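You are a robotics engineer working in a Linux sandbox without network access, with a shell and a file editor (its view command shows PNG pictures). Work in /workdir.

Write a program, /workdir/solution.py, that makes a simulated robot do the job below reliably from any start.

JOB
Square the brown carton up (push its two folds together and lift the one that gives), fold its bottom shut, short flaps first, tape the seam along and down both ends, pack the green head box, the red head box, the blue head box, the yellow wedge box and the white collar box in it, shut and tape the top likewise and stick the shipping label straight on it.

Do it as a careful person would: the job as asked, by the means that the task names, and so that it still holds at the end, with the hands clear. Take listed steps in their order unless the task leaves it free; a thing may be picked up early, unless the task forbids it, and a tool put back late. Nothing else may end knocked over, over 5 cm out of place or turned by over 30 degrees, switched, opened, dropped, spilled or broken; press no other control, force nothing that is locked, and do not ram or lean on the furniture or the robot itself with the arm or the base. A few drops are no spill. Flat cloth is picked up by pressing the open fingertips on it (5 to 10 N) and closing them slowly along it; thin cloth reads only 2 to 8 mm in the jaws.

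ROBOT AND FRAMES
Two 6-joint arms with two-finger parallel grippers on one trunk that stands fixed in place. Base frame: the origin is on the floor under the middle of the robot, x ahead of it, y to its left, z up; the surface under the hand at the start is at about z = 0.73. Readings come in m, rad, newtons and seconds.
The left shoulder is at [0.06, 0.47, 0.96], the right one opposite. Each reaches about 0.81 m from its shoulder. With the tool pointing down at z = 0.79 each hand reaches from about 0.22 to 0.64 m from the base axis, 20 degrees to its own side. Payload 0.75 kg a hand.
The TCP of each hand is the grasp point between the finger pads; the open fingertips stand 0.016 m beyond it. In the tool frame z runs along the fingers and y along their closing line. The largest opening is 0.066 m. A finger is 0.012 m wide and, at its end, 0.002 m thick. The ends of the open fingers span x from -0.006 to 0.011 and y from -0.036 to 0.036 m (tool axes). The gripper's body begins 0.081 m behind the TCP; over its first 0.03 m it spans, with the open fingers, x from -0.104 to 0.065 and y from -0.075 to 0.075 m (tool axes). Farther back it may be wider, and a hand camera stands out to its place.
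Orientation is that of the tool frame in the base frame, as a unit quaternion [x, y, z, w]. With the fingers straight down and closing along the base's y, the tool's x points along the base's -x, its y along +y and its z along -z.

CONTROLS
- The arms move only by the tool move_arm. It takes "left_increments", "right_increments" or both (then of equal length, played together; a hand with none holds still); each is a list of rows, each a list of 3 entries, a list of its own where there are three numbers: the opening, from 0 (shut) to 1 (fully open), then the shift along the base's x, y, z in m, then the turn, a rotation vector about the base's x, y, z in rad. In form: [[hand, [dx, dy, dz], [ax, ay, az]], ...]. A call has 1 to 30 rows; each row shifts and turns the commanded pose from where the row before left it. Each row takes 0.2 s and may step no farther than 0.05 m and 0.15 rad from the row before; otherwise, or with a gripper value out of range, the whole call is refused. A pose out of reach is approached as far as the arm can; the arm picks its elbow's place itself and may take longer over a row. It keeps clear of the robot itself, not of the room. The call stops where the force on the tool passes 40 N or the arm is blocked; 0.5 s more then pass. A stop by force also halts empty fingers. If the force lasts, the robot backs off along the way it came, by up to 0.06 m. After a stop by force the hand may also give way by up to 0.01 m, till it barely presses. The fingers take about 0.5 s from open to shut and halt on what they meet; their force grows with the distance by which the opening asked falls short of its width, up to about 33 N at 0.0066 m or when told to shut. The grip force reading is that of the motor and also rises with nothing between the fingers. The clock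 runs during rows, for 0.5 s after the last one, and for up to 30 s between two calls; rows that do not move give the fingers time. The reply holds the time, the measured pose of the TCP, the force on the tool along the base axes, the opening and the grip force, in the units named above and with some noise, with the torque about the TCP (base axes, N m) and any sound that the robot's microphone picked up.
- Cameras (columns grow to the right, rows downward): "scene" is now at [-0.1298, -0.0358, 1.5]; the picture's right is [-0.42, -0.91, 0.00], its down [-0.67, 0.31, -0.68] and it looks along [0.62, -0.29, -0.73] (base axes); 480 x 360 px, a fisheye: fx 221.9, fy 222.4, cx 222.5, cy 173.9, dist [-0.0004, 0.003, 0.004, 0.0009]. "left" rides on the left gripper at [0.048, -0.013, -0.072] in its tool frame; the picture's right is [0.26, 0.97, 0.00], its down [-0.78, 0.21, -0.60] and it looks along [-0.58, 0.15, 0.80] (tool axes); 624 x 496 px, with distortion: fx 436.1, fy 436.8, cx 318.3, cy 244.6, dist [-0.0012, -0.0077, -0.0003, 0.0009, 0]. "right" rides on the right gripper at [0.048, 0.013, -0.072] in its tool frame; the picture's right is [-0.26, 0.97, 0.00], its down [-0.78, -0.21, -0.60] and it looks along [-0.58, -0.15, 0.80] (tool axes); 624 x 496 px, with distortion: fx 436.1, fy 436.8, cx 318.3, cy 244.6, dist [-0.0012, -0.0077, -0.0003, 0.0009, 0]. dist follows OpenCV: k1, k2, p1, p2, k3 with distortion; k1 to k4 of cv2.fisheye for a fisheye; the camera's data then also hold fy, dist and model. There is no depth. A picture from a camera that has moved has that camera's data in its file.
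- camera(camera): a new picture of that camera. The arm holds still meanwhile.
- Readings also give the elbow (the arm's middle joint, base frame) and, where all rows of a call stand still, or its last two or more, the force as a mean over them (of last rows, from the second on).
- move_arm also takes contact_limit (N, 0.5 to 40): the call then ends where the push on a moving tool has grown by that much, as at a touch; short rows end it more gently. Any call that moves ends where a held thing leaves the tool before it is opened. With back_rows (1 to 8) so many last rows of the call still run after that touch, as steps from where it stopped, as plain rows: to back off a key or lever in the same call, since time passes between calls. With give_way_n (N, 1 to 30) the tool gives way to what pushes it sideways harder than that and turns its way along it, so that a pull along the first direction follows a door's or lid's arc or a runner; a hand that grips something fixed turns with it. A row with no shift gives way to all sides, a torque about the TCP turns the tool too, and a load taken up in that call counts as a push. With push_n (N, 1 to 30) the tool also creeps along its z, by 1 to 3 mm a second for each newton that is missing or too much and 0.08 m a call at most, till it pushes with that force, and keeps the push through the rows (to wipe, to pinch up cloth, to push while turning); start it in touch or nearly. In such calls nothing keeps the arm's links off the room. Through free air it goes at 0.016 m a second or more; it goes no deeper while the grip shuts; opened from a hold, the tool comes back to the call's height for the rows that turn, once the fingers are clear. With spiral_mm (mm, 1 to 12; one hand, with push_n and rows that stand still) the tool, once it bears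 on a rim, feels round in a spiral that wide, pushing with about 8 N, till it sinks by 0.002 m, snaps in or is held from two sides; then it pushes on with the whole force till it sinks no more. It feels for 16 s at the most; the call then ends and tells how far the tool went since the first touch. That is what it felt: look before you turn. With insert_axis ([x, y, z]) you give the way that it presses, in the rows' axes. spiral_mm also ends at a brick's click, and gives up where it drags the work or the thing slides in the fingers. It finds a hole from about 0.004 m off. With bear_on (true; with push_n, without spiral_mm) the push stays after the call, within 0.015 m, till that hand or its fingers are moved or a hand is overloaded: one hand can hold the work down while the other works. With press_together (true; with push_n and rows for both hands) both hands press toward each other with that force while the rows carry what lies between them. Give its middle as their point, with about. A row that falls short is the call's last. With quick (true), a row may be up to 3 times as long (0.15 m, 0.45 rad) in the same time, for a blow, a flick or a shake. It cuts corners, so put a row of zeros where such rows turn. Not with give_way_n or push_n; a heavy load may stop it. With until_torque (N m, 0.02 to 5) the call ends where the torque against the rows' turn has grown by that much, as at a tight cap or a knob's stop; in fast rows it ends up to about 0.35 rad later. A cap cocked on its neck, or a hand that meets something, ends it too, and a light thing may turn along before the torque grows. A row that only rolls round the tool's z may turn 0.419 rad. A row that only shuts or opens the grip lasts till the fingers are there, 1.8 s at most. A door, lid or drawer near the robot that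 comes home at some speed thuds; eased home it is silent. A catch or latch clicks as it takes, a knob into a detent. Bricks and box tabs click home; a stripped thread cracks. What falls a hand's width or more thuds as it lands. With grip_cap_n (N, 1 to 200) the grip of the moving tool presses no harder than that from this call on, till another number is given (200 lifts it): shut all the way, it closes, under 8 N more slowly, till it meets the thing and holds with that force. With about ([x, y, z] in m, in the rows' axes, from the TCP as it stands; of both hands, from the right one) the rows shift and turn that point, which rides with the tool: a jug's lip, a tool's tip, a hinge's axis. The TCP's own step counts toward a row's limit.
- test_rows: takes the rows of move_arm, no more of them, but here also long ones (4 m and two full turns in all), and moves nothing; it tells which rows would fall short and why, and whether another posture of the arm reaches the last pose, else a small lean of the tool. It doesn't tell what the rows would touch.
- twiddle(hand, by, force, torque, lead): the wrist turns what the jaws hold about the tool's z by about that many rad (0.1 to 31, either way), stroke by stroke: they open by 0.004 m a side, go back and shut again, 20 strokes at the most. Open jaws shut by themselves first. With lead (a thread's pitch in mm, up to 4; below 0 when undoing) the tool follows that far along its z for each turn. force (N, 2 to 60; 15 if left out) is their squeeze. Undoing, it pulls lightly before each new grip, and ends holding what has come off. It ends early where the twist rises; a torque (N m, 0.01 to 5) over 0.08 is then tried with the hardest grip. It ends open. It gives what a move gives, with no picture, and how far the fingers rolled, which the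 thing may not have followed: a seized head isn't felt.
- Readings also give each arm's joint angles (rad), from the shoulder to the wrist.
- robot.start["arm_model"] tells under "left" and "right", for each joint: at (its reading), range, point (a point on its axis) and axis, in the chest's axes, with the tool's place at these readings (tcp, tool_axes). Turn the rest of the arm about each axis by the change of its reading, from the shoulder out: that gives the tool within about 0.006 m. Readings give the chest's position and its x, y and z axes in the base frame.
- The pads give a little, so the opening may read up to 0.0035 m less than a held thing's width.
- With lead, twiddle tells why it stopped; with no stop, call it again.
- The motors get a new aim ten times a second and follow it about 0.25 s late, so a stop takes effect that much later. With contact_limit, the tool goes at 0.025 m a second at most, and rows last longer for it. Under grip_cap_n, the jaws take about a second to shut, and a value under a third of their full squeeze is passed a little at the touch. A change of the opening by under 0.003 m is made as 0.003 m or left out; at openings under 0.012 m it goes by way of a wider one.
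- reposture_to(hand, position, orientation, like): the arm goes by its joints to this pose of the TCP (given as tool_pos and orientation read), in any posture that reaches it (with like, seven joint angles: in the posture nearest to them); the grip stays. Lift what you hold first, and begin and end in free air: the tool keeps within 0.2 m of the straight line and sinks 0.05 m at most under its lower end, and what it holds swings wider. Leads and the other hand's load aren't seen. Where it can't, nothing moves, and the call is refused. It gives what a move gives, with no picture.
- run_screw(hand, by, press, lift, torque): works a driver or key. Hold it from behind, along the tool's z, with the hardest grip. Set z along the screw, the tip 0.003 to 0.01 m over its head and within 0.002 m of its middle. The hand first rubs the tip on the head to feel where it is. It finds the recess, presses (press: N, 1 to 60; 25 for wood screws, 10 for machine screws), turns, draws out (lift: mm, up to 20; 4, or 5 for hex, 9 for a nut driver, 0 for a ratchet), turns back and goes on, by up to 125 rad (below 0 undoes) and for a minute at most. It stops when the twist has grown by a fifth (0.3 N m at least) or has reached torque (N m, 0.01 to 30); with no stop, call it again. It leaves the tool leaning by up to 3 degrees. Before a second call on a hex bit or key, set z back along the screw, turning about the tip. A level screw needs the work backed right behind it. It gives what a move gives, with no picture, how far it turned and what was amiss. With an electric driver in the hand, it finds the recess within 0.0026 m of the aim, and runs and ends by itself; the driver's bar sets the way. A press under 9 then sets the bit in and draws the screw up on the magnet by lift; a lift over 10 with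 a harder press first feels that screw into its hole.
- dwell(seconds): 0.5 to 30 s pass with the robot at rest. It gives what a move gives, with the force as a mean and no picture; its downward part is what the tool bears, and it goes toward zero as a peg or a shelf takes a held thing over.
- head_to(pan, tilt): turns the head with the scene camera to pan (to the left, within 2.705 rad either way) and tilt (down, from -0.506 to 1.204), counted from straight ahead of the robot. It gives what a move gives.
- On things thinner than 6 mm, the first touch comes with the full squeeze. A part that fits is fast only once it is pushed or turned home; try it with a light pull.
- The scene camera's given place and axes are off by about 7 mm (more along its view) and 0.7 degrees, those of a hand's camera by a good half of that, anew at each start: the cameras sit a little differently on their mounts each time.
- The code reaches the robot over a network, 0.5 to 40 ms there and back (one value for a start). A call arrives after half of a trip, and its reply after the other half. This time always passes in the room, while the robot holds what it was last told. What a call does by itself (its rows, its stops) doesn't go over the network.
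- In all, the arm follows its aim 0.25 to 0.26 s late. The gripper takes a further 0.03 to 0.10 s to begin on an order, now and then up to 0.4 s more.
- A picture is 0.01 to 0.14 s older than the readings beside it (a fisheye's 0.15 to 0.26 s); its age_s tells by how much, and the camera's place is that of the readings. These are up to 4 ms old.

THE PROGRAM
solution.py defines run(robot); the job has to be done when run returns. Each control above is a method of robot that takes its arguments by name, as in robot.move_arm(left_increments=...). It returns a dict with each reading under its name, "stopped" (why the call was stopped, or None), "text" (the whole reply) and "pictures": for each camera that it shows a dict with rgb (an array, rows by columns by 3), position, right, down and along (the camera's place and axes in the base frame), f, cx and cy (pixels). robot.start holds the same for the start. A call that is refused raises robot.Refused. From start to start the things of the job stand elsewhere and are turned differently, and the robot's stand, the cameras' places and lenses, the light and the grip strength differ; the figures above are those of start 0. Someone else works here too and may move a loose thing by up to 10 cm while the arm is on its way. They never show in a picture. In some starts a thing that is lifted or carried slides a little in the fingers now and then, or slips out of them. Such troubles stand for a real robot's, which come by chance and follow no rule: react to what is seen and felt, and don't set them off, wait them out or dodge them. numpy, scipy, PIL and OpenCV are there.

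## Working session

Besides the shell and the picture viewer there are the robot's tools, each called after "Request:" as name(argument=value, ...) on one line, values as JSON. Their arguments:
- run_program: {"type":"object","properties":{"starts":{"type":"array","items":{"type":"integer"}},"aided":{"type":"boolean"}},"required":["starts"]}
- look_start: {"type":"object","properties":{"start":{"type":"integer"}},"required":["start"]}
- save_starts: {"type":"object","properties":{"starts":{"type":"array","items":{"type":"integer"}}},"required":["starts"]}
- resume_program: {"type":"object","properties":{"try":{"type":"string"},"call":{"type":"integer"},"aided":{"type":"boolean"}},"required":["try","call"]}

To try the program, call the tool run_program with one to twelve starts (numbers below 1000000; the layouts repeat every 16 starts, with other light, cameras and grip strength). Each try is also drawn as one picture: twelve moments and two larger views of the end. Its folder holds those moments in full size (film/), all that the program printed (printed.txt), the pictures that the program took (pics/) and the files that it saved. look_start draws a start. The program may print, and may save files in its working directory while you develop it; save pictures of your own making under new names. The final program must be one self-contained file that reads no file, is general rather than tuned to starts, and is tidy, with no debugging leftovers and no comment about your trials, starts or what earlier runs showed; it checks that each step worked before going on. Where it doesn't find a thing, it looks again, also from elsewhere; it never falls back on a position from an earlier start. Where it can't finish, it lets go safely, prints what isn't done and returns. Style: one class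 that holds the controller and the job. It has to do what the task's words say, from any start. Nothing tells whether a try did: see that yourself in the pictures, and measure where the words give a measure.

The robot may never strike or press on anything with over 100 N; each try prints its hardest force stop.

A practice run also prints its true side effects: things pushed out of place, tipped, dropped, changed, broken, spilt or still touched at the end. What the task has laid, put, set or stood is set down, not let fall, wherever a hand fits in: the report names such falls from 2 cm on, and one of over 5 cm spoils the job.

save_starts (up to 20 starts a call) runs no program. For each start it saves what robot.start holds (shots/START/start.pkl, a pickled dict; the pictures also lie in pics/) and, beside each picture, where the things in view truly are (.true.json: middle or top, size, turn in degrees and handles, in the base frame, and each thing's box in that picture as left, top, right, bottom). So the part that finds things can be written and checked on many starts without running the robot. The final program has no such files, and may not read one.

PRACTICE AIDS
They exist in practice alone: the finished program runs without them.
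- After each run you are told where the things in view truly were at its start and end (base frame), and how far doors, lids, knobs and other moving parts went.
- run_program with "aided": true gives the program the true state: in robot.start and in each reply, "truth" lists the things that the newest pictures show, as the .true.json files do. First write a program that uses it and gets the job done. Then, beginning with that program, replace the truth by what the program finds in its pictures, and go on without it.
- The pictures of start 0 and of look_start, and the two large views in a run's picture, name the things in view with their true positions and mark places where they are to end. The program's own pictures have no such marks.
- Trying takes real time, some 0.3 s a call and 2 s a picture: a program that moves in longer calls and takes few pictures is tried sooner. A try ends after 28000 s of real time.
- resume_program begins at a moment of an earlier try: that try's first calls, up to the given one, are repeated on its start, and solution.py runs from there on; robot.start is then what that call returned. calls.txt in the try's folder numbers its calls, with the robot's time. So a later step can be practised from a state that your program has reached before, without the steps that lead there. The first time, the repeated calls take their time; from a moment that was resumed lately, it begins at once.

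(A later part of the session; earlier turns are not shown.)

```bash
cd /workdir; ls; wc -l src/*.py; cat src/80_tape.py; cat dev/x.py; cat dev/h.py
```

```text
dev
mk.sh
mont.py
p.sh
pics
q.sh
runs
shots
solution.py
src
start0
tmp
tools_view.py
v.sh
z.sh
   50 src/00_head.py
  170 src/10_geom.py
  127 src/20_kin.py
  249 src/30_vis.py
  228 src/40_ctrl.py
  153 src/50_see.py
  155 src/60_boxes.py
  143 src/70_square.py
  148 src/75_flaps.py
  128 src/80_tape.py
 1551 total

    # Taping. The gun hangs nose down from the right hand and goes from right to left.

    def hold_gun(self, in_hand):
        self.in_hand, self.contact['right'] = in_hand, apply(in_hand, ROLLER)
        self.load['right'] = np.column_stack([apply(in_hand, GUN_BALLS[:, :3]), GUN_BALLS[:, 3]])
        self.weight['right'] = (apply(in_hand, (.1, .01, 0)), 5.)

    @staticmethod
    def gun_arc(place):
        """The tool's poses as the gun, with its nose on the table, swings in the fingers till it leans on the hand."""
        gun = flat(place, TABLE + GUN_HEIGHT)
        nose, axes = apply(gun, (.24, 0, -GUN_HEIGHT)), (gun @ GUN_GRIP)[:3, :3]
        arm = apply(gun, GUN_GRIP[:3, 3]) - nose
        return [pose(nose + rotation(gun[:3, 1] * a) @ arm, axes) for a in np.linspace(0, math.radians(GUN_SWING + 4), 6)]

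    def gun_place(self, place):
        """The place, turned a little about the grip if the wrist cannot turn that far."""
        trials = [np.r_[place[:2] + ((rz(place[2]) - rz(place[2] + turn)) @ GUN_GRIP[:3, 3])[:2], place[2] + turn]
                  for turn in (0, 4, -4, 8, -8, 12)]
        return max(trials, key=lambda trial: min(self.ease('right', self.gun_arc(trial)), .06))

    def take_gun(self):
        for _ in range(6):
            expected = self.places['gun']
            self.grip['right'] = 1.
            self.go('right', eye_at('right', apply(flat(expected), (.09, 0, GUN_HEIGHT)), .24, aim(expected[2])))
            if not self.refind(self.look('right'), 'gun'):
                self.seek('gun')
            if np.linalg.norm((self.places['gun'] - expected) / (.02, .02, 12)) > 1:
                continue
            grasp, *arc = self.gun_arc(self.gun_place(self.places['gun']))
            self.grip['right'] = .7
            self.go('right', shifted(grasp, UP * .07))
            self.settle('right', tries=2)
            if not self.move({'right': grasp}, speed=.08):
                self.settle('right', tries=3)
                self.jaws('right', 0)
                if .017 < self.width('right') < .028:
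                    self.hold_gun(GUN_HELD)
                    REP('gripped')
                    self.glide({'right': arc}, speed=.05)
                    REP('swung')
                    self.glide({'right': shifted(arc[-1], UP * .03)})
                    del self.places['gun']
                    return
                self.jaws('right', .045)
            self.glide({'right': shifted(grasp, UP * .07)})
        raise RuntimeError('the tape gun could not be picked up')

    def lay_gun(self, place):
        place = self.gun_place(place)
        arc = self.gun_arc(place)[::-1]
        self.go('right', shifted(arc[0], UP * .03), room=.015)
        self.settle('right', within=.004, tries=1)
        self.glide({'right': arc}, speed=.06)
        REP('laid')
        self.contact['right'] = TIP
        self.let_go('right', .05)
        self.places['gun'] = place
        self.glide({'right': shifted(arc[-1], UP * .07)})

    def see_gun(self, *cameras):
        """Measures how the gun sits in the hand."""
        def in_hand(x):
            return nudged(self.in_hand @ pose(GUN_GRIP[:3, 3]), x) @ pose(-GUN_GRIP[:3, 3])

        def model(x):
            return gun_layers(tool @ in_hand(x))

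        views, tool = [self.look(camera) for camera in cameras], self.tool('right')
        x = search(views, model, np.zeros(6), (.015, 0, 0, 0, 0, 0), 3)
        self.hold_gun(in_hand(fit(views, model, x, (.01, .001, .001, .01, .005, .01))[0]))

    def roller(self, x, z, lean=0):
        """The tool's pose that has the roller on the seam's line; the gun's nose leans along the way."""
        axes = ry(-lean) @ np.column_stack([-UP, -X, Y])
        return self.rim() @ tip_at((x, 0, z), axes, ROLLER) @ inverse(self.in_hand)

    def tape(self, lean):
        rim = self.rim()
        along = rim[:3, 0]

        def both_flaps(z, x=.07):
            return rim @ tip_at((x, 0, z), aim(180, 45))

        def far_flap(z):
            return rim @ tip_at((.08, -.058, z), aim(150, 66, -58))

        def roll(*stops, push=0 * UP):
            self.glide({'right': [self.roller(*stop) for stop in stops]}, speed=.04, push={'right': push})
            REP(str(stops[-1]))

        self.grip['left'] = 1.
        self.go('right', self.roller(-.155, .01, lean))
        self.go('left', both_flaps(.09))
        self.see_gun('scene')
        MARK('gun seen')
        self.glide({'left': both_flaps(.07)})
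        self.settle('left', tries=2)
        self.glide({'left': both_flaps(.004)}, speed=.04, push={'left': -UP * 13})
        roll((-.14, -.062, lean))
        self.settle('right')
        roll((-.125, -.062, lean), push=along * 8)
        self.rest(1)
        roll((-.125, .008, lean), push=along * 6)
        roll((-.122, .022, lean), (-.1, .022, lean))
        self.settle('right')
        roll((-.1, .015, lean), push=-UP * 8)
        roll((-.01, .015), push=-UP * 8)
        self.glide({'left': both_flaps(.03)}, speed=.04)
        self.grip['left'] = .15
        self.glide({'left': [both_flaps(.04, .1), far_flap(.035)]})
        self.settle('left', tries=2)
        self.glide({'left': far_flap(.004)}, speed=.04, push={'left': -UP * 12})
        MARK('half')
        roll((.105, .015, -25), push=-UP * 7)
        roll((.122, .019, -33), (.132, .006, -45), (.132, -.008, -52))
        self.settle('right')
        MARK('over')
        roll((.125, -.009, -53), push=-along * 5)
        roll((.125, -.025, -54), push=-along * 5)
        roll((.125, -.06, -55), push=-along * 5)
        MARK('down')
        roll((.15, -.055, -50), (.16, .0, -35))
        roll((.15, .04, -20))
        roll((.12, .08, -10))
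        self.glide({'left': far_flap(.06)})
from h import *
def run(robot):
    R,J,mark,rep=begin(robot,'073_start1',268)
    along=J.rim()[:3,0]; W=J.rim()
    def roll(*stops,push=0*UP,wait=0):
        J.glide({'right':[J.roller(*s) for s in stops]},speed=.05,push={'right':push},wait=wait); rep(str(stops[-1]),['right'])
    roll((.15,-.05,-45),(.15,.04,-20),(.12,.13,-10),(-.05,.13,-5))
    J.look('scene'); J.look('left')
    for k in range(3):
        J.glide({'left':shifted(J.goal['left'],UP*.015)},wait=2); print(R.n,tcarton(R,J),f(apply(inverse(W)@J.tool('left'),TIP))); J.look('scene')
    J.look('left')
"""development harness for the real program"""
import pickle, os, time, glob, traceback, numpy as np, cv2
import warnings; warnings.filterwarnings("ignore")
import real; from real import *
import harness
from harness import load
np.set_printoptions(precision=3,suppress=True,linewidth=200)
NAMES={'green':'green head box','red':'red head box','blue':'blue head box','yellow':'yellow wedge box','white':'white collar box','label':'shipping label','carton':'brown carton','gun':'red tape gun'}
f=lambda v,k=1000:' '.join(f'{x*k:.0f}' for x in v)
class Rec(harness.Rec):
    def __getattr__(s,name):
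        fn=getattr(s.r,name)
        def call(**kw):
            r=fn(**kw); s.n+=1
            if 'truth' in r: s.truth=r['truth']
            pickle.dump((s.n,name,kw,r),s.f); s.f.flush()
            if r.get('stopped') and 'contact_limit' not in kw: print(f'   [{s.n}] stopped:',r['stopped'][:110])
            for k in r:
                if 'out of reach' in k: print(f'   [{s.n}]',k[:10],'SHORT',str(r[k])[:90])
            if r.get('heard'): print(f'   [{s.n}] heard',r['heard'])
            return r
        return call
def true_place(R,k):
    t=R.T().get(NAMES[k])
    if t and k=='carton': print('   ',tcarton(R,R.J))
    if t: return np.r_[(t['handles'][0] if k=='gun' else t['centre'])[:2],t['yaw']+{'carton':180,'label':90}.get(k,0)]
def err(R,J,k):
    t=true_place(R,k); p=J.places.get(k)
    return '?' if t is None or p is None else f'{(p[0]-t[0])*1000:.0f},{(p[1]-t[1])*1000:.0f},{wrap(p[2]-t[2],180 if k in BOXES else 360):.0f}'
def tcarton(R,J):
    try: C,sh,fl=harness.true_carton(R)
    except Exception: return 'true?'
    x=C[:3,0]*np.sign(C[1,0]); hd=np.degrees(np.arctan2(x[1],x[0])); E=J.carton_pose(J.places['carton'],J.corner)
    up='b' if C[2,2]<0 else 't'; sh=90 if sh is None else sh
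    tilt=np.degrees(np.arccos(min(1,np.abs(C[2,:3]).max())))
    return f"true({f(C[:3,3])} h{hd:.0f} c{sh:.0f} t{tilt:.0f}) {up}[{' '.join(f'{fl[w+up]:.0f}' if w+up in fl else '?' for w in ('brfl' if (C[:3,1]@rz(hd)[:,1])<0 else 'frbl'))}] err({f(E[:3,3]-C[:3,3])} h{J.places['carton'][2]-hd:.0f}) est c{J.corner:.0f} [{f(J.upper,1)}]"
def show(view,layers,gain=1.3):
    im=np.clip(view['rgb'][...,::-1]*gain,0,255).astype(np.uint8).copy(); im[view['blind']>0]//=2; im[...,2][view['blind']>0]+=50
    for c,parts in layers:
        for poly,*_ in contours(view,view['pose'],parts,.02): cv2.polylines(im,[np.round(np.clip(poly,-9000,9000)*16).astype(np.int32)],True,(0,255,0),1,shift=4)
    return im
DRY=False
def begin(robot,run=None,n=None):
    R=Rec(robot); R.J=J=CartonPacker(R); t0=time.time()
    if run:
        p=sorted(glob.glob(f'/workdir/runs/{run}*/state_{n}.pkl'),key=len)[0]; J.__dict__.update(pickle.load(open(p,'rb'))); R.n=n
    def mark(name=''):
        pickle.dump({k:v for k,v in J.__dict__.items() if k!='robot' and not callable(v)},open(f'state_{R.n}.pkl','wb')); print(f'== {name} @{R.n} t={J.reply.get("time_s")} real={time.time()-t0:.0f}')
    def rep(tag='',hands=HANDS):
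        print(R.n,tag,*[f"{h[0].upper()}({f(apply(J.tool(h),TIP))}) e({f(-J.miss(h)[:3])}) F({f(J.reply[h+'_wrist_force'],1)}) w{J.width(h)*1000:.0f}" for h in hands],'|',gunrep(R,J) if len(J.load['right'])>9 else tcarton(R,J))
    see=J.see_carton
    def see_carton(*a,**k):
        m=see(*a,**k); print(R.n,'see',f'{m:.2f}',tcarton(R,J)); return m
    J.see_carton=see_carton
    seeg=J.see_gun
    def see_gun(*a):
        m=seeg(*a); print(R.n,'see gun',gunrep(R,J),'in hand',f(difference(GUN_GRIP,inverse(J.in_hand))[:3]),f(difference(GUN_GRIP,inverse(J.in_hand))[3:],57.3)); return m
    J.see_gun=see_gun
    ref=J.refind
    def refind(view,name):
        ok=ref(view,name)
        if view['camera']!='scene' or not ok or name=='carton': print(R.n,'refind',name,view['camera'],ok,f(J.places[name][:2]),round(J.places[name][2]),'err',err(R,J,name))
        return ok
    J.refind=refind
    if DRY:
        robot.bind(J); J.see_gun=J.see_carton=lambda *a,**k:1.; J.look=lambda c:None; J.refind=lambda v,n:True
        def touch(hand,expected,*a,**k): J.glide({hand:expected}); return 0.
        J.touch=touch
    real.REP=rep; real.MARK=mark
    return R,J,mark,rep
def gunrep(R,J):
    try: G=harness.true_gun(R,J.tool('right')@J.in_hand)
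    except Exception: G=None
    if G is None: return 'gun?'
    W=J.rim()
    try: C=harness.true_carton(R)[0]; x=C[:3,0]*np.sign(C[1,0]); W=pose(C[:3,3]+UP*.048,rz(bearing(x)))
    except Exception: pass
    E=J.tool('right')@J.in_hand; g=inverse(W)@G
    return f"roller({f(apply(g,ROLLER))}) psi{np.degrees(np.arctan2(g[0,0],-g[2,0])):.0f} ax({f(g[:3,2],100)}) est-true({f(W[:3,:3].T@(apply(E,ROLLER)-apply(G,ROLLER)))}) held({f((inverse(G)@J.tool('right'))[:3,3])} a{f(difference(turned(aim(0)),inverse(G)@J.tool('right'))[3:],57.3)})"
```

```bash
cd /workdir; cat src/00_head.py src/10_geom.py src/20_kin.py
```

```text
"""Squares, tapes, packs and labels a carton with two arms.

Poses are 4 x 4 matrices in the base frame. Lengths are in metres, forces in newtons, joint angles in
radians and all other angles in degrees.
"""
import math
from itertools import product

import cv2
import numpy as np
from scipy.ndimage import map_coordinates
from scipy.spatial.transform import Rotation

X, Y, UP = np.eye(3)
HANDS = ('left', 'right')
OTHER = {'left': 'right', 'right': 'left'}
SIDE = {'left': 1, 'right': -1}

# The arms.
SHOULDER = {hand: np.array([.06, .47 * SIDE[hand], .96]) for hand in HANDS}
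UPPER_ARM, FOREARM, TOOL, ELBOW_BEND = .3059, .3, .1997, .1957
LIMITS = np.array([[-3.054, 3.054], [-1.815, 1.2217], [.035, 3.106],
                   [-3.054, 3.054], [-1.8326, 2.199], [-3.054, 3.054]])
SERVO_GIVE = 1 / np.array([75., 260., 150., 38., 95., 40.])  # rad per N m, seen by the motors
LINK_GIVE = np.array([0, .0002, .0005, .006, .005, 0])  # rad per N m, unseen by the motors
DROOP = np.array([0, .0027, .0028, .01, .01, 0])  # rad per N m of the arm's own weight
STICTION = np.array([.003, .003, .002, .003, .003, .004])  # rad
LOADED_STICTION = np.array([0, .0009, .0015, 0, 0, 0])  # rad per N m of the arm's own weight
STRIDE = np.array([1, 1, .8, .45, .45, .3])  # how much of the arm each joint swings
JAW = .066
TIP = np.array([.0035, 0, .017])
LENS = {hand: (np.array([.048, -.013 * SIDE[hand], -.072]), np.array([-.58, .15 * SIDE[hand], .8]))
        for hand in HANDS}
FINGER_BALLS = np.array([[.0035, .002, .011, .006], [.002, .006, -.005, .01],
                         [0, .011, -.025, .015], [-.003, .016, -.05, .02]])
PALM_BALLS = np.array(
    [[x, y, -.095, .022] for x in (-.02, .01) for y in (-.055, -.028, 0, .028, .055)]
    + [[-.085, 0, -.108, .034], [-.05, 0, -.12, .025], [.05, .013, -.08, .018], [.05, -.013, -.08, .018],
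       [0, 0, -.135, .04], [0, 0, -.17, .04], [0, 0, -.2, .045]])

# The things.
TABLE = .73
LENGTH, WIDTH, HEIGHT, FLAP, BOARD = .22, .15, .096, .076, .0035
BOXES = {'green': (.092, .03, .03), 'red': (.098, .033, .033), 'blue': (.104, .035, .035),
         'yellow': (.07, .04, .03), 'white': (.08, .045, .028)}
BOX_WEIGHTS = {'green': 3., 'red': 4., 'blue': 5., 'yellow': 1., 'white': 1.}
LABEL, FEEDER = (.114, .076), (.118, .12, .075)
GUN_HEIGHT = .029  # of its handle's middle as it lies; the gun's x runs from there to its nose
ROLLER = np.array([.231, -.0326, 0])
ROLL = np.array([.1285, .0265, 0])


# Geometry.

def unit(v):
    return np.asarray(v, float) / np.linalg.norm(v)


def cos(degrees):
    return math.cos(math.radians(degrees))


def sin(degrees):
    return math.sin(math.radians(degrees))


def rx(a):
    return np.array([[1, 0, 0], [0, cos(a), -sin(a)], [0, sin(a), cos(a)]])


def ry(a):
    return np.array([[cos(a), 0, sin(a)], [0, 1, 0], [-sin(a), 0, cos(a)]])


def rz(a):
    return np.array([[cos(a), -sin(a), 0], [sin(a), cos(a), 0], [0, 0, 1]])


def rotvec(matrix):
    return Rotation.from_matrix(matrix).as_rotvec()


def rotation(vector):
    return cv2.Rodrigues(np.array(vector, float))[0]


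def wrap(angle, period=360):
    return (angle + period / 2) % period - period / 2


def pose(position=(0, 0, 0), axes=None):
    frame = np.eye(4)
    frame[:3, 3] = position
    if axes is not None:
        frame[:3, :3] = axes
    return frame


def turned(axes):
    return pose(axes=axes)


def flat(place, height=TABLE):
    """The pose of a place on the table, given as x, y and heading."""
    return pose([place[0], place[1], height], rz(place[2]))


def bearing(vector):
    return math.degrees(math.atan2(vector[1], vector[0]))


def inverse(frame):
    return pose(-frame[:3, :3].T @ frame[:3, 3], frame[:3, :3].T)


def apply(frame, points):
    return np.asarray(points, float) @ frame[:3, :3].T + frame[:3, 3]


def shifted(frame, step):
    return pose(frame[:3, 3] + step, frame[:3, :3])


def nudged(frame, twist):
    return frame @ pose(twist[:3], rotation(twist[3:]))


def difference(a, b):
    """The shift and the rotation vector from pose a to pose b."""
    return np.r_[b[:3, 3] - a[:3, 3], rotvec(b[:3, :3] @ a[:3, :3].T)]


def moved(frame, twist):
    return pose(frame[:3, 3] + twist[:3], rotation(twist[3:]) @ frame[:3, :3])


def blend(a, b, share):
    return moved(a, difference(a, b) * share)


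def aim(toward, tilt=0, roll=0):
    """Tool axes: straight down, leaned by tilt to point toward a heading, then rolled."""
    return rz(toward) @ ry(180 - tilt) @ rz(roll)


def tip_at(point, axes, tip=TIP):
    return pose(np.asarray(point, float) - axes @ tip, axes)


def eye_at(hand, point, distance, axes):
    """The tool pose from which that hand's camera looks at a point."""
    place, along = LENS[hand]
    return tip_at(point, axes, place + distance * unit(along))


# Shapes are lists of convex parts, each an array of its corners.

CUBE = np.array([[x, y, z] for x in (-.5, .5) for y in (-.5, .5) for z in (-.5, .5)])


def slab(size, middle=(0, 0, 0)):
    return CUBE * size + middle


def drum(middle, radius, low, high):
    return np.array([[radius * cos(a), radius * sin(a), z] for a in range(0, 360, 15) for z in (low, high)]) + middle


def placed(frame, parts):
    return [apply(frame, part) for part in parts]


def bounds(frame, parts):
    """A box round parts that are given in a frame, as its pose and half its size."""
    low, high = np.vstack(parts).min(0), np.vstack(parts).max(0)
    return frame @ pose((low + high) / 2), (high - low) / 2


def region(low, high):
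    return bounds(pose(), [low, high])


def carton_parts(corner=90., upper=(0, 0, 0, 0), lower=(0, 0, 0, 0)):
    """Walls and flaps about the carton's middle, in the order -y, -x, +y, +x; a flap is shut at 90 degrees."""
    long, short = X * LENGTH, np.array([-cos(corner), sin(corner), 0]) * WIDTH
    ring = np.array([long, 0 * long, short, short + long]) - (long + short) / 2
    parts = []
    for k in range(4):
        run = ring[(k + 1) % 4] - ring[k]
        size = np.linalg.norm(run)
        wall = pose(ring[k] + run / 2, rz(bearing(run))) @ pose(Y * BOARD / 2)
        half = HEIGHT / 2 - .004 * (k % 2)
        parts.append(apply(wall, slab((size, BOARD, 2 * half))))
        for end, angle in ((1, upper[k]), (-1, lower[k])):
            hinge = wall @ pose(UP * end * half, rx(end * angle))
            parts.append(apply(hinge, slab((size - .006, BOARD, FLAP), UP * end * FLAP / 2)))
    return parts


def lying_pose(place, corner):
    """The carton lying on a long wall, whose middle is at the place and whose left fold is toward its heading."""
    return flat(place, TABLE + BOARD) @ pose([-cos(corner) * WIDTH / 2, 0, sin(corner) * WIDTH / 2], rx(90))


def gun_layers(frame):
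    handle = np.vstack([slab((.134, .022, .022), X * .002), slab((.134, .013, .031), X * .002)])
    span = apply(pose((.197, .005, 0), rz(-64.5)), slab((.098, .001, .048)))
    return [('red', placed(frame, [handle, drum(ROLL, .0375, .025, .026)])),
            ('brown', placed(frame, [drum(ROLL, .053, -.0255, .0255), span, drum(ROLLER, .013, -.024, .024)]))]


def feeder_layers(place):
    """The place is that of the label; its heading leads from the loose end to the feeder."""
    label = slab((*LABEL, .0002), UP * FEEDER[2])
    body = slab(FEEDER, (.026, 0, FEEDER[2] / 2))
    return [('paper', placed(flat(place), [label])), ('grey', placed(flat(place), [label, body]))]


def box_layers(name, place, floor=TABLE):
    return [(name, placed(flat(place, floor), [slab(BOXES[name], UP * BOXES[name][2] / 2)]))]


# Kinematics.

def chain(hand, q):
    """The tool's pose, and a point on each joint's axis with its direction."""
    s, d = -SIDE[hand], np.degrees(q)
    waist = rz(s * d[0])
    elbow = SHOULDER[hand] + waist @ ry(d[1] + math.degrees(ELBOW_BEND))[:, 2] * UPPER_ARM
    forearm = waist @ ry(d[1] + d[2])
    wrist = elbow + forearm[:, 2] * FOREARM
    palm = forearm @ rz(s * d[3]) @ ry(d[4])
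    points = np.array([SHOULDER[hand], SHOULDER[hand], elbow, elbow, wrist, wrist])
    axes = np.array([s * UP, waist[:, 1], waist[:, 1], s * forearm[:, 2], palm[:, 1], s * palm[:, 2]])
    return pose(wrist + palm[:, 2] * TOOL, palm @ rz(s * d[5])), points, axes


def forward(hand, q):
    return chain(hand, q)[0]


def solve(hand, frame, near=None, bend=1):
    """Joint angles for a tool pose, or None: those nearest to near, else those with the wrist bent that way."""
    s, wrist = -SIDE[hand], frame[:3, 3] - frame[:3, 2] * TOOL - SHOULDER[hand]
    reach = np.linalg.norm(wrist)
    if not .05 < reach < UPPER_ARM + FOREARM - 1e-4:
        return None
    waist, pitch = math.atan2(wrist[1], wrist[0]), math.acos(wrist[2] / reach)
    upper = pitch - math.acos((UPPER_ARM ** 2 + reach ** 2 - FOREARM ** 2) / (2 * UPPER_ARM * reach))
    fore = pitch + math.acos((FOREARM ** 2 + reach ** 2 - UPPER_ARM ** 2) / (2 * FOREARM * reach))
    m = (rz(math.degrees(waist)) @ ry(math.degrees(fore))).T @ frame[:3, :3]
    found = []
    for b in (bend,) if near is None else (1, -1):
        q = np.array([s * waist, upper - ELBOW_BEND, fore - upper + ELBOW_BEND,
                      s * math.atan2(b * m[1, 2], b * m[0, 2]), b * math.acos(np.clip(m[2, 2], -1, 1)),
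                      s * math.atan2(b * m[2, 1], -b * m[2, 0])])
        if near is None:
            return q
        q[[3, 5]] += 2 * np.pi * np.round((near - q)[[3, 5]] / (2 * np.pi))
        found.append(q)
    return min(found, key=lambda q: np.abs(q - near).sum())


def margin(q):
    """How far the joints are from their limits and the elbow from being straight."""
    return -1. if q is None else min(np.min(q - LIMITS[:, 0]), np.min(LIMITS[:, 1] - q), q[2] - .55)


def gravity(hand, q):
    """The torque of the arm's own weight on each joint."""
    tool, points, axes = chain(hand, q)
    shoulder, elbow, wrist = points[::2]
    masses = ((.8, shoulder + .7 * (elbow - shoulder), 2), (.7, (elbow + wrist) / 2, 3),
              (1., wrist + .085 * tool[:3, 2] - .008 * tool[:3, 0], 6))
    torque = np.zeros(6)
    for mass, middle, joints in masses:
        arm = middle - points[:joints]
        torque[:joints] += 9.81 * mass * (arm[:, 0] * axes[:joints, 1] - arm[:, 1] * axes[:joints, 0])
    return torque


def hand_balls(opening):
    finger = FINGER_BALLS + [0, opening / 2, 0, 0]
    return np.vstack([finger, finger * [1, -1, 1, 1], PALM_BALLS])


def arm_balls(hand, q, balls):
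    """Middles and radii of balls that cover the arm, with the given ones at its tool."""
    tool, points, _ = chain(hand, q)
    shoulder, elbow, wrist = points[::2]
    shares = np.arange(6)[:, None] / 6
    middles = [apply(tool, balls[:, :3]), elbow + shares * (wrist - elbow), shoulder + shares[4:] * (elbow - shoulder)]
    return np.vstack(middles), np.r_[balls[:, 3], .055, .045, .04, .04, .04, .04, .05, .05]


def distances(points, boxes):
    """The signed distance from each point to the nearest of the boxes."""
    frames, halves = np.array([frame for frame, _ in boxes]), np.array([half for _, half in boxes])
    excess = np.abs((points - frames[:, None, :3, 3]) @ frames[:, :3, :3]) - halves[:, None]
    return (np.linalg.norm(np.maximum(excess, 0), axis=2) + np.minimum(excess.max(2), 0)).min(0)


def plan(start, goal, gap, room):
    """Joint-space waypoints whose gap to the surroundings is room, and near the ends as wide as they allow."""
    ends = ((start, gap(start)), (goal, gap(goal)))
    random = np.random.default_rng(0)

    def apart(a, b):
        return np.linalg.norm((a - b) * STRIDE, axis=-1)

    def free(a, b):
        steps = np.linspace(a, b, int(apart(a, b) / .03) + 2)[1:]
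        return all(gap(q) >= min(room, *(g - .002 + .08 * apart(q, end) for end, g in ends)) for q in steps)

    if free(start, goal):
        return [start, goal]
    trees = ([[start]], [[goal]])
    for attempt in range(2000):
        q = start + (goal - start) * random.random() + random.normal(size=6) * (.25 + attempt * .001) / STRIDE ** .5
        q = np.clip(q, LIMITS[:, 0] + .1, LIMITS[:, 1] - .1)
        if abs(q[4]) < .3 or q[4] * start[4] < 0 and q[4] * goal[4] < 0 or margin(q) < 0:
            continue
        halves = []
        for tree in trees:
            branch = tree[apart(np.array([b[-1] for b in tree]), q).argmin()]
            short = branch[-1] + (q - branch[-1]) * min(1, .15 / apart(branch[-1], q))
            if free(branch[-1], q):
                tree.append(branch + [q])
                halves.append(tree[-1])
            elif abs(short[4]) > .15 and free(branch[-1], short):
                tree.append(branch + [short])
        if len(halves) == 2:
            break
    else:
        return None
    way = halves[0] + halves[1][-2::-1]
    for _ in range(25):
        (i, u), (j, v) = (divmod(share, 1) for share in np.sort(random.random(2)) * (len(way) - 1))
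        i, j = int(i), int(j)
        a, b = way[i] + u * (way[i + 1] - way[i]), way[j] + v * (way[j + 1] - way[j])
        if i < j and min(abs(a[4]), abs(b[4])) > .15 and free(a, b):
            way = way[:i + 1] + [a, b] + way[j + 1:]
    kept = [0]
    while kept[-1] < len(way) - 1:
        i = kept[-1]
        kept.append(next((j for j in range(len(way) - 1, i + 1, -1) if free(way[i], way[j])), i + 1))
    return [way[i] for i in kept]
```

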